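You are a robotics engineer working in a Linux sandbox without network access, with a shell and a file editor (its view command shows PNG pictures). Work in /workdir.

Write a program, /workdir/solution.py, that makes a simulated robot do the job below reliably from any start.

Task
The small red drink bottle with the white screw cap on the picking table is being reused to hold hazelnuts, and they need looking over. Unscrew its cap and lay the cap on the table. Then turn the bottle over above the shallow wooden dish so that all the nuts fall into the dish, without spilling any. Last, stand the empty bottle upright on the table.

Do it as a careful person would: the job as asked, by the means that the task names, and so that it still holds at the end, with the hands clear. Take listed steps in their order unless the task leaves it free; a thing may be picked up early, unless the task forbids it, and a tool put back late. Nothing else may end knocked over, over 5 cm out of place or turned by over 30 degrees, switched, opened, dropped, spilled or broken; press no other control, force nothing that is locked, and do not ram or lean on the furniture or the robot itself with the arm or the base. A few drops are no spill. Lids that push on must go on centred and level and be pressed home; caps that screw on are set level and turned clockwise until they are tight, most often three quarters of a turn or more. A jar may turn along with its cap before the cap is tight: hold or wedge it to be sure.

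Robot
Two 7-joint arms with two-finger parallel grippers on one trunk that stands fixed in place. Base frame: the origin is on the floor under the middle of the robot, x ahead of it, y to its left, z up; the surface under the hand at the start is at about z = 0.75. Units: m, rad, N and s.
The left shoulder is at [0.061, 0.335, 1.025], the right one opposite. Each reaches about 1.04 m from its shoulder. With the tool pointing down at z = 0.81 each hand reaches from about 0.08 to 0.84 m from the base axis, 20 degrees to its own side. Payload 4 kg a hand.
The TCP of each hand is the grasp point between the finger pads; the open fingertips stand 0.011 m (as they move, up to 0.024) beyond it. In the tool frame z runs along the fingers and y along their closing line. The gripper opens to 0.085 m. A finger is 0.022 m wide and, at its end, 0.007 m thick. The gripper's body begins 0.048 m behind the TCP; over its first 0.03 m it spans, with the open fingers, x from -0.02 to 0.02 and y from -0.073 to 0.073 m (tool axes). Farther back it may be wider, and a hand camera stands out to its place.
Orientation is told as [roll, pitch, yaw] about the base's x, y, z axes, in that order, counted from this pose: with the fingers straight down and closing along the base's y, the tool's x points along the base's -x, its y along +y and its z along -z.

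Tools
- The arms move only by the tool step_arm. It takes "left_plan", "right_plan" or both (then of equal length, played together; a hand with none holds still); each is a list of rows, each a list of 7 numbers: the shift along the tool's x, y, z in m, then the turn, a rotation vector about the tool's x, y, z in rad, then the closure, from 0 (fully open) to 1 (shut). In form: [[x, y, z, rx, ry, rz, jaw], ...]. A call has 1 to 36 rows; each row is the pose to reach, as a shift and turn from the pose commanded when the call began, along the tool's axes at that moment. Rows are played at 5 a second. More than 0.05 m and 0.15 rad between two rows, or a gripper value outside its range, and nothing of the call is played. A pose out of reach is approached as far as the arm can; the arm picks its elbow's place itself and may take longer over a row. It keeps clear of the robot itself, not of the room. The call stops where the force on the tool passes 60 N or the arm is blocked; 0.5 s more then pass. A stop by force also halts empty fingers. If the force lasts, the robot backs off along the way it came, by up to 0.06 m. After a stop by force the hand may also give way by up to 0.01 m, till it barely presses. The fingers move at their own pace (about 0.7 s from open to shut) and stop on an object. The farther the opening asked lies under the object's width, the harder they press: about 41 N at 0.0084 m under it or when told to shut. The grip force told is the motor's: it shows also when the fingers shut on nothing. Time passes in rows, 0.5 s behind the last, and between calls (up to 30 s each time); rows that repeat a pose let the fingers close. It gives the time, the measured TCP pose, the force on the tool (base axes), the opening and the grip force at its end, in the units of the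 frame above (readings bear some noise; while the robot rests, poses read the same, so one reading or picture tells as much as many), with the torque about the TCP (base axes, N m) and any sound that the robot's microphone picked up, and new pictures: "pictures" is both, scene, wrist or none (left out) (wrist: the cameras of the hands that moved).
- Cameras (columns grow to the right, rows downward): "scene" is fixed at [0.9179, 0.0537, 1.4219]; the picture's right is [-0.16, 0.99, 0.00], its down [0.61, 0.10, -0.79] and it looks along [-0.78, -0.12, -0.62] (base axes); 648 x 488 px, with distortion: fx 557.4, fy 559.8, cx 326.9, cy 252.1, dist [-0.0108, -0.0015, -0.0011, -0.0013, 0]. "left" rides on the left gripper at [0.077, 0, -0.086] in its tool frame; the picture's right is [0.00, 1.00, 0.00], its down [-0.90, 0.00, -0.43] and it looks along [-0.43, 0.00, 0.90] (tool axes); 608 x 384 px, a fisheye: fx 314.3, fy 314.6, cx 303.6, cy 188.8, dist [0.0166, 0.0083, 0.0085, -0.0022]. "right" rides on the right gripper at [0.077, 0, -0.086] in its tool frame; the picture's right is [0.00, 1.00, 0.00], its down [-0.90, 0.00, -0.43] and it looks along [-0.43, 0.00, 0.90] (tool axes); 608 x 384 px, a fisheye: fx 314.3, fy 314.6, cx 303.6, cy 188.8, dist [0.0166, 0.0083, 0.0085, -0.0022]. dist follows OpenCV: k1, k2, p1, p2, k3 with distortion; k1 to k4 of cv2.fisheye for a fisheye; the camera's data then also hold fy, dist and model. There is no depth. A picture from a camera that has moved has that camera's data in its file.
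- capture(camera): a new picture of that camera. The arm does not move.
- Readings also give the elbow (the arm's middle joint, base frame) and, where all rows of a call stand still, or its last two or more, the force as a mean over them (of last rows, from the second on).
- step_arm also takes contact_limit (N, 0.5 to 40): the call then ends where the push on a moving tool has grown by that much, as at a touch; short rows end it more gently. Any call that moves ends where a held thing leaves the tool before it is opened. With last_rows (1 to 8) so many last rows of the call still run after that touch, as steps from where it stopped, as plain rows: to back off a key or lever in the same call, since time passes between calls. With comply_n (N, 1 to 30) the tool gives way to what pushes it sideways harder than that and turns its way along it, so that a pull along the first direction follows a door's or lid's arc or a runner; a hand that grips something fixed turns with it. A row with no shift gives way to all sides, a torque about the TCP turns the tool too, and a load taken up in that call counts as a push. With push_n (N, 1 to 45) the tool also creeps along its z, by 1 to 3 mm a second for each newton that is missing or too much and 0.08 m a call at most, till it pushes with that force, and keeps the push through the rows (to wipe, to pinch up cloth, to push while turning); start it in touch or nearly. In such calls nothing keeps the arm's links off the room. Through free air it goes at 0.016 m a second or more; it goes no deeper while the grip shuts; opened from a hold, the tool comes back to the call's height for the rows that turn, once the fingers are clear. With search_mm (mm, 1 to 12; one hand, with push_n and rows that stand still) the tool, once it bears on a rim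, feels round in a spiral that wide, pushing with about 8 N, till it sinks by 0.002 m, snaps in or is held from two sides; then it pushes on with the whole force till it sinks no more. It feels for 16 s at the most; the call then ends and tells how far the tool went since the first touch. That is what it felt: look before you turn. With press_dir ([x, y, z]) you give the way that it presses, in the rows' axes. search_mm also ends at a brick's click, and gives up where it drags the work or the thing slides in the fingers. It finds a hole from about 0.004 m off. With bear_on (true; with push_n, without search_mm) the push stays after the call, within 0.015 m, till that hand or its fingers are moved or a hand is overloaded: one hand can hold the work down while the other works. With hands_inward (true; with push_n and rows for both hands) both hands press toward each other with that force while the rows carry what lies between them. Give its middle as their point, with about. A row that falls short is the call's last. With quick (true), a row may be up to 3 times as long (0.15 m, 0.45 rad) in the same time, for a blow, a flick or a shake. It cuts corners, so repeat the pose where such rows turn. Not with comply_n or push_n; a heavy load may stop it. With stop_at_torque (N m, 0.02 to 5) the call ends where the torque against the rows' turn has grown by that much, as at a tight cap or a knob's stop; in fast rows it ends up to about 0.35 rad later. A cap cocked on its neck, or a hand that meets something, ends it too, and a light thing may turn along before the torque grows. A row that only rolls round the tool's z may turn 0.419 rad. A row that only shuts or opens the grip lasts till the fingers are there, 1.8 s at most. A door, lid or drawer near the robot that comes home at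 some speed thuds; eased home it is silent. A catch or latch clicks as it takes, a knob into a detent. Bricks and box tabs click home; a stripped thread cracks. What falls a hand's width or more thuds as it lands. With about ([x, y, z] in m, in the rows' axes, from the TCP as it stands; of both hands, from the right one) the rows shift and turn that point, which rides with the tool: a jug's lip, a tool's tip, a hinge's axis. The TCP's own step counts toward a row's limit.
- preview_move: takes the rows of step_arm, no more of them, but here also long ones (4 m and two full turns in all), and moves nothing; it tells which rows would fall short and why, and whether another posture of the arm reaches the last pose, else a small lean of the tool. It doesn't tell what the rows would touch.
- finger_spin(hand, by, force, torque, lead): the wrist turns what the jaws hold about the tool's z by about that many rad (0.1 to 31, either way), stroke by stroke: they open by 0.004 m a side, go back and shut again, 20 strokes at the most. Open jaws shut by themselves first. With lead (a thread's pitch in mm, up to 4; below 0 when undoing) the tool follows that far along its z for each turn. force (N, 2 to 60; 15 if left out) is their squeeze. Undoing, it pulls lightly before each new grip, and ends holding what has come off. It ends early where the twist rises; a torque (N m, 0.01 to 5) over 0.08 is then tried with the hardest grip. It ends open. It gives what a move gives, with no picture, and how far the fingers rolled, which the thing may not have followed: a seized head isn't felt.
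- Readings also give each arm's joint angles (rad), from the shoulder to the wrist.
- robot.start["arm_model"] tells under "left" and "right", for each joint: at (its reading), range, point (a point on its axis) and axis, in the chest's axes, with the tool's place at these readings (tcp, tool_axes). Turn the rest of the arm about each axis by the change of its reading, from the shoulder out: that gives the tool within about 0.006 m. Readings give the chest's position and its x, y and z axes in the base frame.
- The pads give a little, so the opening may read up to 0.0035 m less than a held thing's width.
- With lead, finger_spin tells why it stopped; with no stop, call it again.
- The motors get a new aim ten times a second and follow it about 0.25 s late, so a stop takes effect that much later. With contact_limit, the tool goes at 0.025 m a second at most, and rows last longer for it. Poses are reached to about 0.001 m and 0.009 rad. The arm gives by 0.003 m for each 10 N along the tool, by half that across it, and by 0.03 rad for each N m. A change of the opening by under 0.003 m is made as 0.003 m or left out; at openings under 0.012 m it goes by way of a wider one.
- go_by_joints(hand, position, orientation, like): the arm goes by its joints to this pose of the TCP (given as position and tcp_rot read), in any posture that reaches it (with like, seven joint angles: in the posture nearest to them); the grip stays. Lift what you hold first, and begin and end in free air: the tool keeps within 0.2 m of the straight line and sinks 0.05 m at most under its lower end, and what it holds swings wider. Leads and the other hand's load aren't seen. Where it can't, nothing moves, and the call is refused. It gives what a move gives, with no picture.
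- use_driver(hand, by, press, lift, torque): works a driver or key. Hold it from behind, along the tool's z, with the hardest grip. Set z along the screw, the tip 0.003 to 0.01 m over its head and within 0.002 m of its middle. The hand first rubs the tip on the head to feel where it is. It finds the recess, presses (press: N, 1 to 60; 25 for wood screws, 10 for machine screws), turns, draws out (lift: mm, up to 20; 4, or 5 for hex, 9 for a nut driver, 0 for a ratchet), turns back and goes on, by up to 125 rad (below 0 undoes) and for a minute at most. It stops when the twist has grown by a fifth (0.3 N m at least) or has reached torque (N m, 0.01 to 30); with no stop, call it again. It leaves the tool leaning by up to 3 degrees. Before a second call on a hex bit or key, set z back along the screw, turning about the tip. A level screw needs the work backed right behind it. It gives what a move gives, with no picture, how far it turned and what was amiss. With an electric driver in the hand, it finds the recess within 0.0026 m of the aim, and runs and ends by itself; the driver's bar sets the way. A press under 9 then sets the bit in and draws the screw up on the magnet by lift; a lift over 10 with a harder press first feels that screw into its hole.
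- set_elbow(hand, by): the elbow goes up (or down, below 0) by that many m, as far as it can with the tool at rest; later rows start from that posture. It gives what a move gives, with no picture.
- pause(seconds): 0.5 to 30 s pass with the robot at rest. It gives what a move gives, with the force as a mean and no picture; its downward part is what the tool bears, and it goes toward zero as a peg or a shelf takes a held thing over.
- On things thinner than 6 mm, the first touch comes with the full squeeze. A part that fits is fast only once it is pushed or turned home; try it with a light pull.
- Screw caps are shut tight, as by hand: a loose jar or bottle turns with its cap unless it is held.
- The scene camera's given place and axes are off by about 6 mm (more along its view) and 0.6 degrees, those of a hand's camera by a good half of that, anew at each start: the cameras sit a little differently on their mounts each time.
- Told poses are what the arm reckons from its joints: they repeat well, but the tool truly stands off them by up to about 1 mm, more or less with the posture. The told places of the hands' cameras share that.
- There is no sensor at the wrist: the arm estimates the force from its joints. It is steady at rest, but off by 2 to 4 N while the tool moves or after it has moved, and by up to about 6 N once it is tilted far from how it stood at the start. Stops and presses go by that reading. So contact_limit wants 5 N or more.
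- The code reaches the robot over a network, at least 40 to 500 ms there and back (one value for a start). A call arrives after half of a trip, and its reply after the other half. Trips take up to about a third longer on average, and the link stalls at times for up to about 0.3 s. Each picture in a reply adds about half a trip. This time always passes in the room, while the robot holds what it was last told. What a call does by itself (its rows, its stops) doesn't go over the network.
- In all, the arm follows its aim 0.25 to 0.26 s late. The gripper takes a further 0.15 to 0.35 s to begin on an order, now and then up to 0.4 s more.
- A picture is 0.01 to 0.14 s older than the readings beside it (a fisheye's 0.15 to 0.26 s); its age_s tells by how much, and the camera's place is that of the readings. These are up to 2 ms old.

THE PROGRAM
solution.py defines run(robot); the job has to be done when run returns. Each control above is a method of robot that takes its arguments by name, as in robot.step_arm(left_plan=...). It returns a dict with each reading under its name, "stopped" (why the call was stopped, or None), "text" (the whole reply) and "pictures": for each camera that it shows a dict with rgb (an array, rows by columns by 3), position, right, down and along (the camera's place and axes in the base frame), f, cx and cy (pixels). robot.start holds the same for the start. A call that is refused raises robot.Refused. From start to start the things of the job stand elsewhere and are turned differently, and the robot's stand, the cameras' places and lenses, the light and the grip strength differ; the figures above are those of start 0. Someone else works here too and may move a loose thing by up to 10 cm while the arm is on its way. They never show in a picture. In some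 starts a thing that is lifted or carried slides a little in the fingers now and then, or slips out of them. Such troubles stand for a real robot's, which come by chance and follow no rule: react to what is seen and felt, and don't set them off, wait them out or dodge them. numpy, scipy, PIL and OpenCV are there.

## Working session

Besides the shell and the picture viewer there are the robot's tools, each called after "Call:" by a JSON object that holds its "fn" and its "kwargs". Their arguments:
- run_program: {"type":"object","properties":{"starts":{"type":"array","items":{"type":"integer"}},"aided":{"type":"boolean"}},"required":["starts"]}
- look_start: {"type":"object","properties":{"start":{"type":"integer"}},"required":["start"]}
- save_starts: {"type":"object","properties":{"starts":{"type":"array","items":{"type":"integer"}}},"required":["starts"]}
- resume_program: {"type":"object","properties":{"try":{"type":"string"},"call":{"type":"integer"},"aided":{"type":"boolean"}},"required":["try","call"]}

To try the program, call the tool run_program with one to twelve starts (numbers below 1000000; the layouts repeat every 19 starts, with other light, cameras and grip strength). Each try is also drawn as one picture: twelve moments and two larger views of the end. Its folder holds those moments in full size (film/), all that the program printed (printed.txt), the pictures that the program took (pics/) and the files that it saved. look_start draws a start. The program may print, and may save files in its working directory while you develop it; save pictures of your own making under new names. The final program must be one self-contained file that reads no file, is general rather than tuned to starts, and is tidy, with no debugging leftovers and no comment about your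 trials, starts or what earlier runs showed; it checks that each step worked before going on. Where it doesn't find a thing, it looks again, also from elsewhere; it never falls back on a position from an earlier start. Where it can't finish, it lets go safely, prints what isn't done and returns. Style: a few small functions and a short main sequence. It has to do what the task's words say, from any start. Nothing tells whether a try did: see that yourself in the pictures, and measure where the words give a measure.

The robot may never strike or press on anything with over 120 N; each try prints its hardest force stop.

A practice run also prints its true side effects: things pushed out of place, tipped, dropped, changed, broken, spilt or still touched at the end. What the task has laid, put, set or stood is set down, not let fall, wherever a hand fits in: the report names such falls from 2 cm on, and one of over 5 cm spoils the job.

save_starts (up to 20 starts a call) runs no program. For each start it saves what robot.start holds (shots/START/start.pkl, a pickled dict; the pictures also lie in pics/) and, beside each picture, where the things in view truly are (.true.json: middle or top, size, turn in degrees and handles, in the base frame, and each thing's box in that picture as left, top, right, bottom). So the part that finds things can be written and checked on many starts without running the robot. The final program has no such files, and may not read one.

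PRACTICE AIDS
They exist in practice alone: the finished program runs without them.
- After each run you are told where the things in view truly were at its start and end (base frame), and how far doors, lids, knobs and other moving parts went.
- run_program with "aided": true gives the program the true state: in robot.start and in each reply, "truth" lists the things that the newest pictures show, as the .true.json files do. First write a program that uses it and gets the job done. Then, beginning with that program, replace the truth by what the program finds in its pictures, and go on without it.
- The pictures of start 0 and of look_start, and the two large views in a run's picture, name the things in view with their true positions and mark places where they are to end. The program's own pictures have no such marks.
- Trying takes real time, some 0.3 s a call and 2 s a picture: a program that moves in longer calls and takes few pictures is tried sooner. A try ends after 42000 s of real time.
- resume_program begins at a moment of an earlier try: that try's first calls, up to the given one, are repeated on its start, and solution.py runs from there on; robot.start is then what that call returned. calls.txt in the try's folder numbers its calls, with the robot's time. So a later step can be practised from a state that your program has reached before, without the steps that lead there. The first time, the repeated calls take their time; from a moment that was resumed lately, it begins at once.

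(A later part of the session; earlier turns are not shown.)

Call:
{"fn": "run_program", "kwargs": {"starts": [200,201,202,203,204,205,206,207,208,209,210,211]}}

```text
start 200: the program ran to its end; ended at 216 s after 82 calls; force stops 0; side effects: none; picture: runs/027_start200/film.png
truly, at the start (base frame, m): smoothie bottle middle [0.315, 0.071, 0.824], turned 109.0 degrees; picking table top [0.4, -0.19, 0.75], turned 90.0 degrees; walnut dish middle [0.472, -0.298, 0.765], turned -143.0 degrees; lid middle [0.315, 0.071, 0.894], turned 109.0 degrees; cafe order carton right flap middle [0.4, -0.488, 0.862], turned to 250.1 degrees (shut 0.0, open 190.0)
truly, at the end (base frame, m): smoothie bottle middle [0.408, -0.149, 0.824], turned 125.0 degrees; picking table top [0.4, -0.19, 0.75], turned 90.0 degrees; walnut dish middle [0.472, -0.298, 0.765], turned -143.0 degrees; cafe order carton right flap middle [0.4, -0.488, 0.862], turned to 250.1 degrees (shut 0.0, open 190.0); cafe order carton rear flap middle [0.249, -0.68, 0.867], turned to 250.1 degrees (shut 0.0, open 190.0); cafe order carton middle [0.4, -0.68, 0.835], turned 90.0 degrees; cafe order carton front flap middle [0.552, -0.68, 0.867], turned to 250.1 degrees (shut 0.0, open 190.0); lid middle [0.299, -0.133, 0.757], turned 110.0 degrees
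truly, parts that move: cafe order carton right flap turns from 0 (shut) to 190 (open) degrees: 250.1 at the start, 250.1 to 250.1 on the way, 250.1 at the end; cafe order carton rear flap turns from 0 (shut) to 190 (open) degrees: 250.1 at the start, 250.1 to 250.1 on the way, 250.1 at the end; cafe order carton front flap turns from 0 (shut) to 190 (open) degrees: 250.1 at the start, 250.1 to 250.1 on the way, 250.1 at the end
Done.

start 201: the program ran to its end; ended at 176 s after 78 calls; force stops 0; side effects: none; picture: runs/027_start201/film.png
truly, at the start (base frame, m): smoothie bottle middle [0.526, -0.053, 0.824], turned 84.0 degrees; picking table top [0.4, -0.19, 0.75], turned 90.0 degrees; walnut dish middle [0.323, -0.245, 0.765], turned 86.0 degrees; lid middle [0.526, -0.053, 0.894], turned 84.0 degrees; cafe order carton right flap middle [0.4, -0.488, 0.862], turned to 250.1 degrees (shut 0.0, open 190.0); platform lift release valve middle [0.696, 0.38, 0.89], turned to 0.0 degrees (shut 0.0, open 90.0); cafe order carton front flap middle [0.552, -0.68, 0.867], turned to 250.1 degrees (shut 0.0, open 190.0)
truly, at the end (base frame, m): smoothie bottle middle [0.308, -0.089, 0.824], turned 44.0 degrees; picking table top [0.4, -0.19, 0.75], turned 90.0 degrees; walnut dish middle [0.323, -0.245, 0.765], turned 86.0 degrees; cafe order carton right flap middle [0.4, -0.488, 0.862], turned to 250.1 degrees (shut 0.0, open 190.0); platform lift release valve middle [0.696, 0.38, 0.89], turned to 0.0 degrees (shut 0.0, open 90.0); cafe order carton rear flap middle [0.249, -0.68, 0.867], turned to 250.1 degrees (shut 0.0, open 190.0); lid middle [0.491, -0.218, 0.757], turned 79.0 degrees; cafe order carton middle [0.4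, -0.68, 0.835], turned 90.0 degrees; cafe order carton front flap middle [0.552, -0.68, 0.867], turned to 250.1 degrees (shut 0.0, open 190.0)
truly, parts that move: cafe order carton right flap turns from 0 (shut) to 190 (open) degrees: 250.1 at the start, 250.1 to 250.1 on the way, 250.1 at the end; platform lift release valve turns from 0 (shut) to 90 (open) degrees: 0 at the start, 0 to 0 on the way, 0 at the end; cafe order carton front flap turns from 0 (shut) to 190 (open) degrees: 250.1 at the start, 250.1 to 250.1 on the way, 250.1 at the end; cafe order carton rear flap turns from 0 (shut) to 190 (open) degrees: 250.1 at the start, 250.1 to 250.1 on the way, 250.1 at the end; roller conveyor fourteenth roller turns from 0 (shut) to 360 (open) degrees: 0 at the start, 0 to 0 on the way, 0 at the end; roller conveyor thirteenth roller turns from 0 (shut) to 360 (open) degrees: 0 at the start, 0 to 0 on the way, 0 at the end; roller conveyor twelfth roller turns from 0 (shut) to 360 (open) degrees: 0 at the start, 0 to 0 on the way, 0 at the end; roller conveyor eleventh roller turns from 0 (shut) to 360 (open) degrees: 0 at the start, 0 to 0 on the way, 0 at the end
Done.

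start 202: the program ran to its end; ended at 183 s after 79 calls; force stops 0; side effects: none; picture: runs/027_start202/film.png
truly, at the start (base frame, m): smoothie bottle middle [0.297, 0.194, 0.824], turned -52.0 degrees; picking table top [0.45, -0.19, 0.75], turned 90.0 degrees; walnut dish middle [0.58, 0.042, 0.765], turned -34.0 degrees; lid middle [0.297, 0.194, 0.894], turned -52.0 degrees
truly, at the end (base frame, m): smoothie bottle middle [0.479, 0.167, 0.824], turned -14.0 degrees; picking table top [0.45, -0.19, 0.75], turned 90.0 degrees; walnut dish middle [0.58, 0.042, 0.765], turned -34.0 degrees; cafe order carton right flap middle [0.45, -0.489, 0.862], turned to 250.1 degrees (shut 0.0, open 190.0); cafe order carton rear flap middle [0.299, -0.68, 0.867], turned to 250.1 degrees (shut 0.0, open 190.0); cafe order carton middle [0.45, -0.68, 0.835], turned 90.0 degrees
truly, parts that move: cafe order carton right flap turns from 0 (shut) to 190 (open) degrees: 250.1 at the start, 250.1 to 250.1 on the way, 250.1 at the end; cafe order carton rear flap turns from 0 (shut) to 190 (open) degrees: 250.1 at the start, 250.1 to 250.1 on the way, 250.1 at the end; roller conveyor thirteenth roller turns from 0 (shut) to 360 (open) degrees: 0 at the start, 0 to 0 on the way, 0 at the end
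Done.

start 203: the program ran to its end; ended at 204 s after 93 calls; force stops 0; side effects: none; picture: runs/027_start203/film.png
truly, at the start (base frame, m): smoothie bottle middle [0.581, 0.215, 0.824], turned 18.0 degrees; picking table top [0.45, -0.19, 0.75], turned 90.0 degrees; walnut dish middle [0.585, -0.053, 0.765], turned 14.0 degrees; lid middle [0.581, 0.215, 0.894], turned 18.0 degrees; platform lift release valve middle [0.747, 0.38, 0.89], turned to 0.0 degrees (shut 0.0, open 90.0); cafe order carton right flap middle [0.45, -0.489, 0.862], turned to 250.1 degrees (shut 0.0, open 190.0)
truly, at the end (base frame, m): smoothie bottle middle [0.492, 0.081, 0.824], turned -12.0 degrees; picking table top [0.45, -0.19, 0.75], turned 90.0 degrees; walnut dish middle [0.585, -0.053, 0.765], turned 14.0 degrees; cafe order carton right flap middle [0.45, -0.489, 0.862], turned to 250.1 degrees (shut 0.0, open 190.0); cafe order carton rear flap middle [0.299, -0.68, 0.867], turned to 250.1 degrees (shut 0.0, open 190.0); cafe order carton middle [0.45, -0.68, 0.835], turned 90.0 degrees
truly, parts that move: platform lift release valve turns from 0 (shut) to 90 (open) degrees: 0 at the start, 0 to 0 on the way, 0 at the end; cafe order carton right flap turns from 0 (shut) to 190 (open) degrees: 250.1 at the start, 250.1 to 250.1 on the way, 250.1 at the end; cafe order carton rear flap turns from 0 (shut) to 190 (open) degrees: 250.1 at the start, 250.1 to 250.1 on the way, 250.1 at the end; roller conveyor fourteenth roller turns from 0 (shut) to 360 (open) degrees: 0 at the start, 0 to 0 on the way, 0 at the end; beach order carton front flap turns from 0 (shut) to 140 (open) degrees: -0 at the start, -0 to -0 on the way, -0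 at the end; beach order carton left flap turns from 0 (shut) to 140 (open) degrees: -0 at the start, -0 to -0 on the way, -0 at the end; station order carton right flap turns from 0 (shut) to 140 (open) degrees: -0 at the start, -0 to -0 on the way, -0 at the end; roller conveyor twelfth roller turns from 0 (shut) to 360 (open) degrees: 0 at the start, 0 to 0 on the way, 0 at the end
Done.

start 204: the program ran to its end; ended at 198 s after 89 calls; force stops 0; side effects: none; picture: runs/027_start204/film.png
truly, at the start (base frame, m): smoothie bottle middle [0.645, 0.096, 0.824], turned 0.0 degrees; picking table top [0.7, -0.14, 0.75], turned 90.0 degrees; walnut dish middle [0.742, -0.065, 0.765], turned 21.0 degrees; lid middle [0.645, 0.096, 0.894], turned 0.0 degrees
truly, at the end (base frame, m): smoothie bottle middle [0.607, 0.02, 0.824], turned -8.0 degrees; picking table top [0.7, -0.14, 0.75], turned 90.0 degrees; walnut dish middle [0.742, -0.065, 0.765], turned 21.0 degrees; cafe order carton rear flap middle [0.549, -0.63, 0.867], turned to 250.1 degrees (shut 0.0, open 190.0); cafe order carton right flap middle [0.7, -0.439, 0.862], turned to 250.1 degrees (shut 0.0, open 190.0)
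truly, parts that move: cafe order carton right flap turns from 0 (shut) to 190 (open) degrees: 250.1 at the start, 250.1 to 250.1 on the way, 250.1 at the end; cafe order carton rear flap turns from 0 (shut) to 190 (open) degrees: 250.1 at the start, 250.1 to 250.1 on the way, 250.1 at the end
Done.

start 205: the program ran to its end; ended at 233 s after 93 calls; force stops 0; side effects: none; picture: runs/027_start205/film.png
truly, at the start (base frame, m): smoothie bottle middle [0.625, 0.286, 0.824], turned 45.0 degrees; picking table top [0.45, -0.09, 0.75], turned 90.0 degrees; walnut dish middle [0.506, -0.271, 0.765], turned 58.0 degrees; lid middle [0.625, 0.286, 0.894], turned 44.0 degrees; platform lift release valve middle [0.747, 0.48, 0.89], turned to 0.0 degrees (shut 0.0, open 90.0); cafe order carton right flap middle [0.45, -0.389, 0.862], turned to 250.1 degrees (shut 0.0, open 190.0)
truly, at the end (base frame, m): smoothie bottle middle [0.448, -0.124, 0.824], turned 6.0 degrees; picking table top [0.45, -0.09, 0.75], turned 90.0 degrees; walnut dish middle [0.506, -0.271, 0.765], turned 58.0 degrees; cafe order carton right flap middle [0.45, -0.389, 0.862], turned to 250.1 degrees (shut 0.0, open 190.0); cafe order carton rear flap middle [0.299, -0.58, 0.867], turned to 250.1 degrees (shut 0.0, open 190.0); cafe order carton middle [0.45, -0.58, 0.835], turned 90.0 degrees; cafe order carton front flap middle [0.601, -0.58, 0.867], turned to 250.1 degrees (shut 0.0, open 190.0); biscuit sleeve middle [0.4, -0.645, 0.78], turned 92.0 degrees
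truly, parts that move: platform lift release valve turns from 0 (shut) to 90 (open) degrees: 0 at the start, 0 to 0 on the way, 0 at the end; cafe order carton right flap turns from 0 (shut) to 190 (open) degrees: 250.1 at the start, 250.1 to 250.1 on the way, 250.1 at the end; cafe order carton rear flap turns from 0 (shut) to 190 (open) degrees: 250.1 at the start, 250.1 to 250.1 on the way, 250.1 at the end; cafe order carton front flap turns from 0 (shut) to 190 (open) degrees: 250.1 at the start, 250.1 to 250.1 on the way, 250.1 at the end; roller conveyor fourteenth roller turns from 0 (shut) to 360 (open) degrees: 0 at the start, 0 to 0 on the way, 0 at the end; roller conveyor thirteenth roller turns from 0 (shut) to 360 (open) degrees: 0 at the start, 0 to 0 on the way, 0 at the end; roller conveyor twelfth roller turns from 0 (shut) to 360 (open) degrees: 0 at the start, 0 to 0 on the way, 0 at the end; station order carton rear flap turns from 0 (shut) to 140 (open) degrees: -0 at the start, -0 to -0 on the way, -0 at the end
Done.

start 206: the program ran to its end; ended at 204 s after 89 calls; force stops 0; side effects: none; picture: runs/027_start206/film.png
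truly, at the start (base frame, m): smoothie bottle middle [0.459, 0.223, 0.824], turned 35.0 degrees; picking table top [0.45, -0.14, 0.75], turned 90.0 degrees; walnut dish middle [0.365, -0.004, 0.765], turned 71.0 degrees; lid middle [0.459, 0.223, 0.894], turned 35.0 degrees; cafe order carton right flap middle [0.45, -0.439, 0.862], turned to 250.1 degrees (shut 0.0, open 190.0)
truly, at the end (base frame, m): smoothie bottle middle [0.32, 0.148, 0.824], turned -1.0 degrees; picking table top [0.45, -0.14, 0.75], turned 90.0 degrees; walnut dish middle [0.365, -0.004, 0.765], turned 71.0 degrees; cafe order carton right flap middle [0.45, -0.439, 0.862], turned to 250.1 degrees (shut 0.0, open 190.0); cafe order carton rear flap middle [0.299, -0.63, 0.867], turned to 250.1 degrees (shut 0.0, open 190.0); cafe order carton middle [0.45, -0.63, 0.835], turned 90.0 degrees; lid middle [0.324, -0.174, 0.757], turned 25.0 degrees; cafe order carton front flap middle [0.601, -0.63, 0.867], turned to 250.1 degrees (shut 0.0, open 190.0)
truly, parts that move: cafe order carton right flap turns from 0 (shut) to 190 (open) degrees: 250.1 at the start, 250.1 to 250.1 on the way, 250.1 at the end; cafe order carton rear flap turns from 0 (shut) to 190 (open) degrees: 250.1 at the start, 250.1 to 250.1 on the way, 250.1 at the end; cafe order carton front flap turns from 0 (shut) to 190 (open) degrees: 250.1 at the start, 250.1 to 250.1 on the way, 250.1 at the end
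Done.

start 207: the program ran to its end; ended at 219 s after 93 calls; force stops 0; side effects: none; picture: runs/027_start207/film.png
truly, at the start (base frame, m): smoothie bottle middle [0.422, 0.187, 0.824], turned 162.0 degrees; picking table top [0.4, -0.04, 0.75], turned 90.0 degrees; walnut dish middle [0.439, -0.195, 0.765], turned 153.0 degrees; lid middle [0.422, 0.187, 0.894], turned 162.0 degrees; cafe order carton right flap middle [0.4, -0.338, 0.862], turned to 250.1 degrees (shut 0.0, open 190.0); platform lift release valve middle [0.696, 0.53, 0.89], turned to 0.0 degrees (shut 0.0, open 90.0)
truly, at the end (base frame, m): smoothie bottle middle [0.418, -0.047, 0.824], turned 151.0 degrees; picking table top [0.4, -0.04, 0.75], turned 90.0 degrees; walnut dish middle [0.439, -0.195, 0.765], turned 153.0 degrees; cafe order carton right flap middle [0.4, -0.338, 0.862], turned to 250.1 degrees (shut 0.0, open 190.0); cafe order carton rear flap middle [0.249, -0.53, 0.867], turned to 250.1 degrees (shut 0.0, open 190.0); cafe order carton middle [0.4, -0.53, 0.835], turned 90.0 degrees; cafe order carton front flap middle [0.552, -0.53, 0.867], turned to 250.1 degrees (shut 0.0, open 190.0); biscuit sleeve middle [0.35, -0.595, 0.78], turned 92.0 degrees; biscuit sleeve middle [0.414, -0.595, 0.78], turned 91.0 degrees; biscuit sleeve middle [0.478, -0.595, 0.78], turned 90.0 degrees; cafe order carton left flap middle [0.4, -0.721, 0.862], turned to 250.1 degrees (shut 0.0, open 190.0); platform lift release valve middle [0.696, 0.53, 0.89], turned to 0.0 degrees (shut 0.0, open 90.0)
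truly, parts that move: cafe order carton right flap turns from 0 (shut) to 190 (open) degrees: 250.1 at the start, 250.1 to 250.1 on the way, 250.1 at the end; platform lift release valve turns from 0 (shut) to 90 (open) degrees: 0 at the start, 0 to 0 on the way, 0 at the end; cafe order carton front flap turns from 0 (shut) to 190 (open) degrees: 250.1 at the start, 250.1 to 250.1 on the way, 250.1 at the end; cafe order carton rear flap turns from 0 (shut) to 190 (open) degrees: 250.1 at the start, 250.1 to 250.1 on the way, 250.1 at the end; cafe order carton left flap turns from 0 (shut) to 190 (open) degrees: 250.1 at the start, 250.1 to 250.1 on the way, 250.1 at the end; station order carton right flap turns from 0 (shut) to 140 (open) degrees: -0 at the start, -0 to -0 on the way, -0 at the end; station order carton front flap turns from 0 (shut) to 140 (open) degrees: -0 at the start, -0 to -0 on the way, -0 at the end
Done.

start 208: the program ran to its end; ended at 195 s after 80 calls; force stops 0; side effects: none; picture: runs/027_start208/film.png
truly, at the start (base frame, m): smoothie bottle middle [0.415, 0.092, 0.824], turned -138.0 degrees; picking table top [0.4, -0.14, 0.75], turned 90.0 degrees; walnut dish middle [0.448, -0.17, 0.765], turned -20.0 degrees; lid middle [0.415, 0.092, 0.894], turned -138.0 degrees; cafe order carton right flap middle [0.4, -0.438, 0.862], turned to 250.1 degrees (shut 0.0, open 190.0)
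truly, at the end (base frame, m): smoothie bottle middle [0.412, -0.008, 0.824], turned -139.0 degrees; picking table top [0.4, -0.14, 0.75], turned 90.0 degrees; walnut dish middle [0.448, -0.17, 0.765], turned -20.0 degrees; cafe order carton right flap middle [0.4, -0.438, 0.862], turned to 250.1 degrees (shut 0.0, open 190.0); cafe order carton rear flap middle [0.249, -0.63, 0.867], turned to 250.1 degrees (shut 0.0, open 190.0); cafe order carton middle [0.4, -0.63, 0.835], turned 90.0 degrees; cafe order carton front flap middle [0.552, -0.63, 0.867], turned to 250.1 degrees (shut 0.0, open 190.0)
truly, parts that move: cafe order carton right flap turns from 0 (shut) to 190 (open) degrees: 250.1 at the start, 250.1 to 250.1 on the way, 250.1 at the end; cafe order carton rear flap turns from 0 (shut) to 190 (open) degrees: 250.1 at the start, 250.1 to 250.1 on the way, 250.1 at the end; cafe order carton front flap turns from 0 (shut) to 190 (open) degrees: 250.1 at the start, 250.1 to 250.1 on the way, 250.1 at the end
Done.

start 209: the program ran to its end; ended at 188 s after 79 calls; force stops 0; side effects: none; picture: runs/027_start209/film.png
truly, at the start (base frame, m): smoothie bottle middle [0.554, 0.02, 0.824], turned 69.0 degrees; picking table top [0.4, -0.09, 0.75], turned 90.0 degrees; walnut dish middle [0.301, -0.015, 0.765], turned -36.0 degrees; lid middle [0.554, 0.02, 0.894], turned 69.0 degrees; cafe order carton right flap middle [0.4, -0.388, 0.862], turned to 250.1 degrees (shut 0.0, open 190.0)
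truly, at the end (base frame, m): smoothie bottle middle [0.295, 0.148, 0.824], turned 13.0 degrees; picking table top [0.4, -0.09, 0.75], turned 90.0 degrees; walnut dish middle [0.301, -0.015, 0.765], turned -36.0 degrees; cafe order carton right flap middle [0.4, -0.388, 0.862], turned to 250.1 degrees (shut 0.0, open 190.0); cafe order carton rear flap middle [0.249, -0.58, 0.867], turned to 250.1 degrees (shut 0.0, open 190.0); cafe order carton middle [0.4, -0.58, 0.835], turned 90.0 degrees; cafe order carton front flap middle [0.552, -0.58, 0.867], turned to 250.1 degrees (shut 0.0, open 190.0); biscuit sleeve middle [0.35, -0.645, 0.78], turned 92.0 degrees; biscuit sleeve middle [0.414, -0.645, 0.78], turned 91.0 degrees
truly, parts that move: cafe order carton right flap turns from 0 (shut) to 190 (open) degrees: 250.1 at the start, 250.1 to 250.1 on the way, 250.1 at the end; cafe order carton rear flap turns from 0 (shut) to 190 (open) degrees: 250.1 at the start, 250.1 to 250.1 on the way, 250.1 at the end; cafe order carton front flap turns from 0 (shut) to 190 (open) degrees: 250.1 at the start, 250.1 to 250.1 on the way, 250.1 at the end; roller conveyor thirteenth roller turns from 0 (shut) to 360 (open) degrees: 0 at the start, 0 to 0 on the way, 0 at the end; roller conveyor fourteenth roller turns from 0 (shut) to 360 (open) degrees: 0 at the start, 0 to 0 on the way, 0 at the end; roller conveyor twelfth roller turns from 0 (shut) to 360 (open) degrees: 0 at the start, 0 to 0 on the way, 0 at the end; roller conveyor eleventh roller turns from 0 (shut) to 360 (open) degrees: 0 at the start, 0 to 0 on the way, 0 at the end; roller conveyor tenth roller turns from 0 (shut) to 360 (open) degrees: 0 at the start, 0 to 0 on the way, 0 at the end
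Done.

start 210: the program ran to its end; ended at 215 s after 89 calls; force stops 0; side effects: none; picture: runs/027_start210/film.png
truly, at the start (base frame, m): smoothie bottle middle [0.558, 0.138, 0.824], turned -166.0 degrees; picking table top [0.4, -0.09, 0.75], turned 90.0 degrees; walnut dish middle [0.453, -0.055, 0.765], turned 52.0 degrees; lid middle [0.558, 0.138, 0.894], turned -166.0 degrees; cafe order carton right flap middle [0.4, -0.389, 0.862], turned to 250.1 degrees (shut 0.0, open 190.0); platform lift release valve middle [0.697, 0.48, 0.89], turned to 0.0 degrees (shut 0.0, open 90.0)
truly, at the end (base frame, m): smoothie bottle middle [0.404, 0.099, 0.824], turned 163.0 degrees; picking table top [0.4, -0.09, 0.75], turned 90.0 degrees; walnut dish middle [0.453, -0.055, 0.765], turned 52.0 degrees; cafe order carton right flap middle [0.4, -0.389, 0.862], turned to 250.1 degrees (shut 0.0, open 190.0); cafe order carton rear flap middle [0.249, -0.58, 0.867], turned to 250.1 degrees (shut 0.0, open 190.0); cafe order carton middle [0.4, -0.58, 0.835], turned 90.0 degrees; cafe order carton front flap middle [0.551, -0.58, 0.867], turned to 250.1 degrees (shut 0.0, open 190.0); platform lift release valve middle [0.697, 0.48, 0.89], turned to 0.0 degrees (shut 0.0, open 90.0); biscuit sleeve middle [0.35, -0.645, 0.78], turned 92.0 degrees; biscuit sleeve middle [0.414, -0.645, 0.78], turned 91.0 degrees
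truly, parts that move: cafe order carton right flap turns from 0 (shut) to 190 (open) degrees: 250.1 at the start, 250.1 to 250.1 on the way, 250.1 at the end; platform lift release valve turns from 0 (shut) to 90 (open) degrees: 0 at the start, 0 to 0 on the way, 0 at the end; cafe order carton rear flap turns from 0 (shut) to 190 (open) degrees: 250.1 at the start, 250.1 to 250.1 on the way, 250.1 at the end; cafe order carton front flap turns from 0 (shut) to 190 (open) degrees: 250.1 at the start, 250.1 to 250.1 on the way, 250.1 at the end; roller conveyor fourteenth roller turns from 0 (shut) to 360 (open) degrees: 0 at the start, 0 to 0 on the way, 0 at the end; roller conveyor thirteenth roller turns from 0 (shut) to 360 (open) degrees: 0 at the start, 0 to 0 on the way, 0 at the end; roller conveyor twelfth roller turns from 0 (shut) to 360 (open) degrees: 0 at the start, 0 to 0 on the way, 0 at the end; roller conveyor eleventh roller turns from 0 (shut) to 360 (open) degrees: 0 at the start, 0 to 0 on the way, 0 at the end
Done.

start 211: the program ran to its end; ended at 207 s after 83 calls; force stops 0; side effects: none; picture: runs/027_start211/film.png
truly, at the start (base frame, m): smoothie bottle middle [0.399, -0.067, 0.824], turned -102.0 degrees; picking table top [0.4, -0.14, 0.75], turned 90.0 degrees; walnut dish middle [0.315, -0.249, 0.765], turned 23.0 degrees; lid middle [0.399, -0.067, 0.894], turned -102.0 degrees; cafe order carton right flap middle [0.4, -0.438, 0.862], turned to 250.1 degrees (shut 0.0, open 190.0); cafe order carton front flap middle [0.552, -0.63, 0.867], turned to 250.1 degrees (shut 0.0, open 190.0); cafe order carton rear flap middle [0.249, -0.63, 0.867], turned to 250.1 degrees (shut 0.0, open 190.0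); cafe order carton middle [0.4, -0.63, 0.835], turned 90.0 degrees
truly, at the end (base frame, m): smoothie bottle middle [0.309, -0.093, 0.824], turned -115.0 degrees; picking table top [0.4, -0.14, 0.75], turned 90.0 degrees; walnut dish middle [0.315, -0.249, 0.765], turned 23.0 degrees; cafe order carton right flap middle [0.4, -0.438, 0.862], turned to 250.1 degrees (shut 0.0, open 190.0); cafe order carton rear flap middle [0.249, -0.63, 0.867], turned to 250.1 degrees (shut 0.0, open 190.0); cafe order carton middle [0.4, -0.63, 0.835], turned 90.0 degrees; cafe order carton front flap middle [0.552, -0.63, 0.867], turned to 250.1 degrees (shut 0.0, open 190.0); lid middle [0.478, -0.216, 0.757], turned -98.0 degrees
truly, parts that move: cafe order carton right flap turns from 0 (shut) to 190 (open) degrees: 250.1 at the start, 250.1 to 250.1 on the way, 250.1 at the end; cafe order carton front flap turns from 0 (shut) to 190 (open) degrees: 250.1 at the start, 250.1 to 250.1 on the way, 250.1 at the end; cafe order carton rear flap turns from 0 (shut) to 190 (open) degrees: 250.1 at the start, 250.1 to 250.1 on the way, 250.1 at the end; station order carton rear flap turns from 0 (shut) to 140 (open) degrees: -0 at the start, -0 to -0 on the way, -0 at the end
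Done.
```

```bash
cd /workdir && cat ends.py && python3 ends.py 027 && diff solution.py old/final027.py && echo same
```

```text
# ends.py RUNPREFIX : end views + last dish crop of every start of a run -> view/b.png ; prints troubles
import sys,glob,cv2,numpy as np
from vis0 import *
exec(open('p1_head.py').read()+open('p2_see.py').read())
ims=[]
for R in sorted(glob.glob(f'runs/{sys.argv[1]}_*')):
    im=cv2.resize(cv2.imread(sorted(glob.glob(R+'/film/*.png'))[-1]),(400,300),interpolation=cv2.INTER_AREA)
    p=load(sorted(glob.glob(R+'/pics/*_right.png'))[-1]);d=find_dish(p);c=np.zeros((300,150,3),np.uint8)
    if d is not None: c[:150]=cv2.resize(top_view(p,.015,d+np.stack(np.mgrid[-.11:.11:.001,-.11:.11:.001],-1))[...,::-1],(150,150),interpolation=cv2.INTER_AREA)
    c[150:]=cv2.resize(cv2.imread(sorted(glob.glob(R+'/pics/*_left.png'))[-1])[:,112:496],(150,150),interpolation=cv2.INTER_AREA)
    im=np.hstack([im,c]);cv2.putText(im,R.split('start')[-1],(4,20),0,.7,(0,255,255),2);ims.append(im)
while len(ims)%3: ims.append(ims[0]*0)
cv2.imwrite('view/b.png',np.vstack([np.hstack(ims[i:i+3]) for i in range(0,len(ims),3)]))
same
```

```bash
cd /workdir && cat solution.py | sed -n 1,420p
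```

```text
"""Unscrew the bottle, pour its hazelnuts into the dish and stand it on the table again.

The left hand holds the bottle from the side; the right hand works the cap and watches the dish.
Lengths are in m, and heights count from the table top.
"""
from collections import namedtuple

import cv2
import numpy as np
from scipy.optimize import minimize
from scipy.spatial.transform import Rotation

UP = np.array([0.0, 0.0, 1.0])
TABLE_Z = 0.75

# The things. Outlines are (radius, height above the bottle's foot).
LABEL = [(0.025, 0.002), (0.027, 0.01), (0.027, 0.035), (0.027, 0.06), (0.027, 0.085)]
BREAST = [(0.026, 0.085), (0.0235, 0.102), (0.018, 0.118)]
COLLAR = [(0.017, 0.122), (0.0195, 0.129), (0.0195, 0.135)]
CAP = COLLAR + [(0.0203, 0.137), (0.0203, 0.149)]
CAP_FACE = [(0.019, 0.151)]
NECK_HEIGHT, MOUTH_HEIGHT, CAP_HEIGHT = 0.12, 0.148, 0.015
BODY_WIDTH, CAP_WIDTH = 0.053, 0.0405
DISH_RADIUS, DISH_HEIGHT = 0.084, 0.031
DISH_PROFILE = [(0.04, 0.02), (0.075, DISH_HEIGHT), (0.095, DISH_HEIGHT), (0.11, 0.012)]  # with nuts and some room

# The robot.
SHOULDER = {"left": np.array([0.06, 0.335]), "right": np.array([0.06, -0.335])}
DOWN_POSTURE = [-0.15, 0.22, -0.6, 1.4, 0.1, 1.6, 2.7]  # joint angles with a high elbow, for the fingers down
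LEVEL_POSTURE = [-0.4, 0.9, -0.4, 1.8, -1.0, 1.2, 2.6]  # and for the left hand level
FINGERS_DOWN = np.diag([-1.0, 1.0, -1.0])
OPEN = 0.085
# Points in the fingers, linkage, camera and wrist, in the tool's frame.
GRIPPER = np.vstack([np.stack(np.meshgrid(*np.linspace(low, high, 5).T), -1).reshape(-1, 3) for low, high in [
    ([-0.012, -0.04, -0.03], [0.012, 0.04, 0.022]), ([-0.02, -0.068, -0.09], [0.02, 0.068, -0.03]),
    ([0.055, -0.022, -0.11], [0.1, 0.022, -0.065]), ([-0.065, -0.025, -0.13], [0, 0.025, -0.08]),
    ([0, -0.047, -0.2], [0.085, 0.047, -0.15]), ([-0.04, -0.04, -0.35], [0.04, 0.04, -0.1])]])

# How the bottle is handled. The approach lists how far behind and above the grip the hand stops to look.
GRIP_HEIGHT, GRIP_PITCH, CAP_GRIP_HEIGHT, CARRY_HEIGHT = 0.068, np.radians(12), 0.158, 0.05
APPROACH = [(0.13, 0.14), (0.11, 0.05), (0.09, 0), (0.055, 0), (0, 0)]

# Cells of the map of the table.
CELL = 0.002
MAP = np.stack(np.meshgrid(np.arange(0.1, 1.0, CELL), np.arange(-0.7, 0.7, CELL), indexing="ij"), -1)

# Strength of the nuts' pattern that shows nuts in the dish, and of its change that shows one more.
NUTS_SEEN, NUT_ADDED = 0.23, 0.13

# A pose of the bottle, how well it explains a picture, and how red its breast and how white its cap are there.
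Fit = namedtuple("Fit", "foot axis score red white")


class Failed(Exception):
    """A step did not work."""


class OutOfReach(Failed):
    """The arm fell short of a pose."""


# ---------------------------------------------------------------- geometry

def unit(v):
    return v / np.linalg.norm(v)


def distance(a, b):
    """Distance in the plane of the table."""
    return np.linalg.norm(np.asarray(a)[..., :2] - np.asarray(b)[..., :2], axis=-1)


def above(xy, height=0.0):
    return np.array([xy[0], xy[1], TABLE_Z + height])


def level(heading):
    return np.array([np.cos(heading), np.sin(heading), 0.0])


def turn(vector):
    return Rotation.from_rotvec(vector).as_matrix()


def rings(outline, foot, axis):
    """Points on a round thing with this outline."""
    a = unit(np.cross(axis, [0.31, 0.73, 0.61]))
    t = np.linspace(0, 2 * np.pi, 32, endpoint=False)[:, None]
    circle = np.cos(t) * a + np.sin(t) * np.cross(axis, a)
    return np.vstack([foot + h * axis + r * circle for r, h in outline])


def downward(yaw=0.0):
    return turn(yaw * UP) @ FINGERS_DOWN


def across(axis, ahead, pitch=GRIP_PITCH):
    """Fingers ahead and across this axis, pitched toward its foot, with the camera on the side of its top."""
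    return np.column_stack([axis, np.cross(ahead, axis), ahead]) @ turn([0, -pitch, 0])


def heading_to(xy, wrist_reach=0.44):
    """Heading in which the level left hand comes to a place with its wrist this far from the shoulder."""
    way, hand = xy[:2] - SHOULDER["left"], 0.305
    far = np.linalg.norm(way)
    corner = np.arccos(np.clip((far ** 2 + hand ** 2 - wrist_reach ** 2) / (2 * far * hand), -0.5, 0.9))
    return np.arctan2(way[1], way[0]) - corner


# ---------------------------------------------------------------- seeing

def camera_axes(pic):
    return np.column_stack([pic["right"], pic["down"], pic["along"]])


def project(pic, points):
    """Pixels of base-frame points in a hand camera's fisheye picture."""
    v = (points - pic["position"]) @ camera_axes(pic)
    r = np.hypot(v[..., :1], v[..., 1:2]) + 1e-9
    angle = np.arctan2(r, v[..., 2:])
    bent = angle * np.polyval([*pic["dist"][::-1], 1.0], np.minimum(angle, 1.5) ** 2)
    return v[..., :2] * bent / r * [pic["f"], pic["fy"]] + [pic["cx"], pic["cy"]]


def on_level(pic, pixel, height):
    """Where the ray through a pixel meets the level at this height above the table."""
    lens = np.array([[pic["f"], 0, pic["cx"]], [0, pic["fy"], pic["cy"]], [0, 0, 1]])
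    flat = cv2.fisheye.undistortPoints(np.array([[pixel]], float), lens, np.array(pic["dist"], float))
    ray = camera_axes(pic) @ [*flat[0, 0], 1.0]
    return pic["position"][:2] + ray[:2] * (TABLE_Z + height - pic["position"][2]) / min(ray[2], -1e-3)


def top_view(pic, height, cells=MAP):
    """The picture laid onto the map's cells at this height above the table."""
    points = np.dstack([cells, np.full(cells.shape[:2], TABLE_Z + height)])
    return cv2.remap(pic["rgb"], project(pic, points).astype(np.float32), None, cv2.INTER_LINEAR)


def tints(rgb):
    """Logarithms of red over green, of green over blue and of green."""
    r, g, b = cv2.split(np.log(cv2.GaussianBlur(rgb.astype(np.float32), (0, 0), 0.8) + 2))
    return r - g, g - b, g


def red_mask(rgb):
    rg, gb, g = tints(rgb)
    return (rg > 0.4) & (gb < 0.5 * rg) & (rg + g > 3.9)


def wood_mask(rgb):
    rg, gb, g = tints(rgb)
    return (rg > 0.04) & (rg < 0.55) & (gb > 0.17) & (g > 3.3)


def white_mask(rgb):
    """Pixels that are brighter and much paler than the wood in the picture."""
    rg, gb, g = tints(rgb)
    wood = wood_mask(rgb) | (g == g.max())
    return (rg + gb < 0.6 * np.median((rg + gb)[wood])) & (g > np.median(g[wood]) - 0.1)


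def silhouette(pic, points):
    mask = np.zeros(pic["rgb"].shape[:2], np.uint8)
    corners = np.clip(project(pic, points), -2000, 2000) * 16
    cv2.fillConvexPoly(mask, cv2.convexHull(corners.astype(np.int32)), 1, shift=4)
    return mask


def fit_bottle(pics, pose_of, guess, capped, in_full_view=True):
    """Fit the bottle's outline to the pictures; pose_of(values) gives its foot and axis."""
    red, white = (np.vstack([mask(pic["rgb"]) for pic in pics]).astype(np.float32) for mask in (red_mask, white_mask))
    top = [(CAP_FACE, white, True), (CAP, white, False)] if capped else [(COLLAR, 0 * white, False)]
    parts = top + [(BREAST, red, True), (LABEL, np.maximum(red, white), in_full_view)]

    def judge(values):
        """Each pixel of its part's colour counts for the pose; in a plain part the others count against it."""
        foot, axis = pose_of(values)
        nearest_first = 1 if (pics[0]["position"] - foot) @ axis > 0.09 else -1
        hidden, score, shares = np.zeros(red.shape, np.uint8), 0.0, []
        for outline, colour, plain in parts[::nearest_first]:
            points = rings(outline, foot, axis)
            shown = cv2.subtract(np.vstack([silhouette(pic, points) for pic in pics]), hidden)
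            hidden += shown
            shares.append(cv2.mean(colour, shown)[0])
            score += cv2.countNonZero(shown) * (shares[-1] - plain * (1 - shares[-1]))
        *top_shares, breast_share, _ = shares[::nearest_first]
        return Fit(foot, axis, score, breast_share, max(top_shares))

    values = np.array(guess, float)
    for step in (0.015, 0.004):
        simplex = values + step * np.eye(len(values) + 1, len(values))
        options = {"initial_simplex": simplex, "xatol": 2e-4, "fatol": np.inf}
        values = minimize(lambda v: -judge(v).score, values, method="Nelder-Mead", options=options).x
    return judge(values)


def standing(values):
    return above(values), UP


def lying(values):
    """Foot and axis from the place of the grip and the heading, which is given as an arc of the foot."""
    axis = level(values[2] / GRIP_HEIGHT)
    return above(values, 0.028) - GRIP_HEIGHT * axis, axis


def blobs(mask, least):
    """Middles of the mask's patches, the largest first."""
    _, _, stats, middles = cv2.connectedComponentsWithStats(mask.astype(np.uint8))
    return [middles[i] for i in 1 + np.argsort(-stats[1:, 4]) if stats[i, 4] >= least]


def on_table(pic, xy):
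    """Whether this place is on the map and the picture shows wood round it."""
    pixels = project(pic, rings([(0.06, 0)], above(xy), UP)).astype(np.float32)
    wood = cv2.remap(wood_mask(pic["rgb"]).astype(np.float32), pixels[None], None, cv2.INTER_NEAREST)
    return (xy > MAP[0, 0]).all() and (xy < MAP[-1, -1]).all() and wood.mean() > 0.3


def find_bottle(pics, capped):
    """The fit of the bottle, or None. It takes views from two places to tell whether it stands or lies."""
    for pixel in blobs(red_mask(pics[0]["rgb"]), 40):
        high, low = on_level(pics[0], pixel, 0.09), on_level(pics[0], pixel, 0.04)
        if on_table(pics[0], high):
            fits = [fit_bottle(pics, standing, high, capped)]
            fits += [fit_bottle(pics, lying, [*low, GRIP_HEIGHT * k * np.pi / 3], capped) for k in range(6)]
            best = max(fits, key=lambda fit: fit.score)
            if best.red > 0.6 and (best.white > 0.5 or not capped):
                return best
    return None


def check_bottle(pic, near, capped):
    """The exact place of the bottle if it stands about where it is expected, else None."""
    fit = fit_bottle([pic], standing, near, capped, in_full_view=False)
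    return fit.foot[:2] if fit.red > 0.6 and distance(fit.foot, near) < 0.02 else None


def find_dish(pic, near=None):
    """Middle of the dish, a disc of wood that is redder than the wood around it, or None.

    Near the place where it is expected, a smaller part of its rim is enough.
    """
    view = top_view(pic, DISH_HEIGHT - 0.003)
    tint = cv2.GaussianBlur(tints(view)[0], (0, 0), 1.0)
    tint[~wood_mask(view)] = np.nan
    score = np.zeros(tint.shape, np.float32)
    angles = np.linspace(0, 2 * np.pi, 40, endpoint=False)
    for way in np.column_stack([np.cos(angles), np.sin(angles)]):
        inner, outer = (np.roll(tint, np.rint(-way * (DISH_RADIUS + d) / CELL).astype(int), (0, 1))
                        for d in (-0.006, 0.006))
        score += np.nan_to_num(np.clip((inner - outer) / 0.1, -1, 1)) / len(angles)
    score = cv2.GaussianBlur(score, (0, 0), 1.5)
    best = np.unravel_index(score.argmax(), score.shape)
    expected = near is not None and distance(MAP[best], near) < 0.012
    return MAP[best] if score[best] > (0.2 if expected else 0.45) else None


def find_cap(pics, table):
    """Middle of the loose cap, a white disc on the table with wood around it in all the pictures, or None."""
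    spread = np.linalg.norm(np.mgrid[-20:21, -20:21], axis=0) * CELL
    disc, ring = spread < 0.018, abs(spread - 0.036) < 0.004
    views = [top_view(pic, CAP_HEIGHT / 2) for pic in pics]

    def share(mask, shape):
        seen = np.mean([mask(view) for view in views], axis=0)
        return cv2.filter2D(seen, -1, shape / shape.sum(), borderType=cv2.BORDER_CONSTANT)

    score = cv2.GaussianBlur(share(white_mask, disc) * share(wood_mask, ring), (0, 0), 2) * table
    best = np.unravel_index(score.argmax(), score.shape)
    return MAP[best] if score[best] > 0.65 else None


def bare_table(pic, dish):
    """Cells of the map that have the colour of the table beside the dish."""
    view = top_view(pic, 0.0)
    rg, gb, _ = tints(view)
    wood = wood_mask(view)
    beside = wood & (abs(distance(MAP, dish) - 0.15) < 0.04)
    hue = cv2.medianBlur(rg - gb, 5)
    return wood & (hue < np.median(hue[beside]) + 0.05) if beside.any() else beside


def room_on(table, bottle):
    """For each cell, how far the largest stretch of bare table reaches round it; the bottle's place is free."""
    table = cv2.medianBlur(table.astype(np.uint8), 7)
    closed = cv2.morphologyEx(table, cv2.MORPH_CLOSE, np.ones((55, 55), np.uint8))
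    table = np.where(distance(MAP, bottle) < 0.15, closed, table)
    table = cv2.morphologyEx(table, cv2.MORPH_OPEN, np.ones((15, 15), np.uint8))
    _, labels, stats, _ = cv2.connectedComponentsWithStats(table)
    if len(stats) < 2:
        raise Failed("the table was not seen")
    largest = labels == 1 + stats[1:, 4].argmax()
    return CELL * cv2.distanceTransform(np.pad(largest.astype(np.uint8), 1), cv2.DIST_L2, 5)[1:-1, 1:-1]


def nut_pattern(pic, dish):
    """Light and shade of the size of a nut, inside the dish."""
    cells = dish + np.stack(np.mgrid[-0.09:0.09:0.001, -0.09:0.09:0.001], -1)
    inside = distance(cells, dish) < 0.062
    green = top_view(pic, 0.015, cells)[..., 1].astype(np.float32)
    detail = cv2.GaussianBlur(green, (0, 0), 2) - cv2.GaussianBlur(green, (0, 0), 8)
    return detail[inside] / np.median(green[inside])


# ---------------------------------------------------------------- moving

class Hand:
    """One arm, moved by poses in the base frame."""

    def __init__(self, robot, name):
        self.robot, self.name, self.side = robot, name, np.sign(SHOULDER[name][1])
        self.jaw, self.views = 0.0, []
        self.held = None  # the opening at which the fingers shut on something
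        self.read(robot.start)

    def read(self, reply):
        """Take over the readings and watch the hold; returns why the call was stopped, or None."""
        self.pos = np.array(reply[self.name + "_position"])
        self.rot = Rotation.from_euler("xyz", reply[self.name + "_tcp_rot"]).as_matrix() @ FINGERS_DOWN
        self.width, self.elbow = reply[self.name + "_width"], reply[self.name + "_elbow"]
        self.height = self.pos[2] - TABLE_Z
        if self.held and (abs(self.width - self.held) > 0.004 or "left the tool" in (reply["stopped"] or "")):
            self.held = None
            raise Failed(f"what the {self.name} hand held has slipped")
        return reply["stopped"]

    def way_to(self, pos, rot):
        """Shift and turn to a pose, in the tool's axes."""
        return np.concatenate([(pos - self.pos) @ self.rot, Rotation.from_matrix(self.rot.T @ rot).as_rotvec()])

    def play(self, poses, **options):
        """Go through the poses; returns why the hand was stopped, or None once it has arrived."""
        for first in range(0, len(poses), 36):
            part = poses[first:first + 36]
            rows = [[*self.way_to(*pose), self.jaw] for pose in part]
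            stopped = self.read(self.robot.step_arm(**{self.name + "_plan": rows}, **options))
            if stopped:
                return stopped
            if np.linalg.norm(self.way_to(*part[-1]) / np.repeat([0.01, 0.08], 3)) > 1:
                raise OutOfReach(f"a pose is out of the {self.name} hand's reach")
        return None

    def poses_through(self, waypoints, step):
        poses = [(self.pos, self.rot)]
        for pos, rot in waypoints:
            start, start_rot = poses[-1]
            angle = Rotation.from_matrix(rot @ start_rot.T).as_rotvec()
            count = int(max(np.linalg.norm(pos - start) / step, np.linalg.norm(angle) / 0.11)) + 1
            poses += [(start + (pos - start) * t, turn(angle * t) @ start_rot) for t in np.arange(1, count + 1) / count]
        return poses[1:]

    def follow(self, waypoints, step=0.025):
        """Go in straight lines through (position, rotation) waypoints and check the arrival."""
        stopped = self.play(self.poses_through(waypoints, step))
        if stopped:
            raise Failed(f"the {self.name} hand did not arrive ({stopped})")

    def move(self, pos, rot=None, step=0.025):
        self.follow([(pos, self.rot if rot is None else rot)], step)

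    def feel(self, shift, limit=6):
        """Shift slowly; returns whether something stopped the hand on the way."""
        return bool(self.play(self.poses_through([(self.pos + shift, self.rot)], 0.004), contact_limit=limit))

    def rise(self, height):
        if self.height < height - 0.003:
            self.move(above(self.pos, height))

    def jump(self, pos, rot, like):
        """Go to a pose by the joints, in the posture nearest to the given one."""
        angles = Rotation.from_matrix(rot @ FINGERS_DOWN).as_euler("xyz")
        reply = self.robot.go_by_joints(hand=self.name, position=pos.tolist(), orientation=angles.tolist(), like=like)
        if self.read(reply):
            raise Failed(f"the {self.name} hand did not arrive ({reply['stopped']})")

    def raise_elbow(self):
        """Keep the elbow well off the table while the hand lies level."""
        if self.elbow[2] < TABLE_Z + 0.45:
            self.read(self.robot.set_elbow(hand=self.name, by=min(TABLE_Z + 0.55 - self.elbow[2], 0.4)))

    def grip(self, opening=0.0):
        self.jaw, self.held = 1 - opening / OPEN, None
        self.play([(self.pos, self.rot)] * 2)
        if opening == 0 and self.width > 0.02:
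            self.held = self.width

    def holds(self, width):
        return self.held is not None and abs(self.held - width) < 0.006

    def spin_off(self):
        """Turn what the fingers hold anticlockwise until it comes off its thread."""
        self.held = None
        for _ in range(3):
            if self.read(self.robot.finger_spin(hand=self.name, by=-12, force=40, torque=2, lead=-3)):
                break
        self.grip()

    def withdraw(self):
        """Open, back out and rise clear of everything on the table."""
        if self.jaw:
            self.grip(OPEN)
        if self.height < NECK_HEIGHT + 0.01:
            self.move(self.pos - 0.07 * self.rot[:, 2], step=0.015)
        self.rise(0.25)

    def travel(self, pos, rot):
        """Go to a pose high over the table. A level hand first tips down, so that its wrist does not swing out."""
        self.withdraw()
        tip = np.cross(self.rot[:, 2], -UP)
        tipped = [(self.pos, turn(1.2 * tip) @ self.rot)] if np.linalg.norm(tip) > 0.87 else []
        try:
            self.follow(tipped + [(pos, rot)], step=0.035)
        except OutOfReach:
            self.jump(pos, rot, DOWN_POSTURE)

    def park(self):
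        """Leave the room over the middle of the table to the other hand."""
        self.travel(above([0.36, 0.38 * self.side], 0.38), downward())
```

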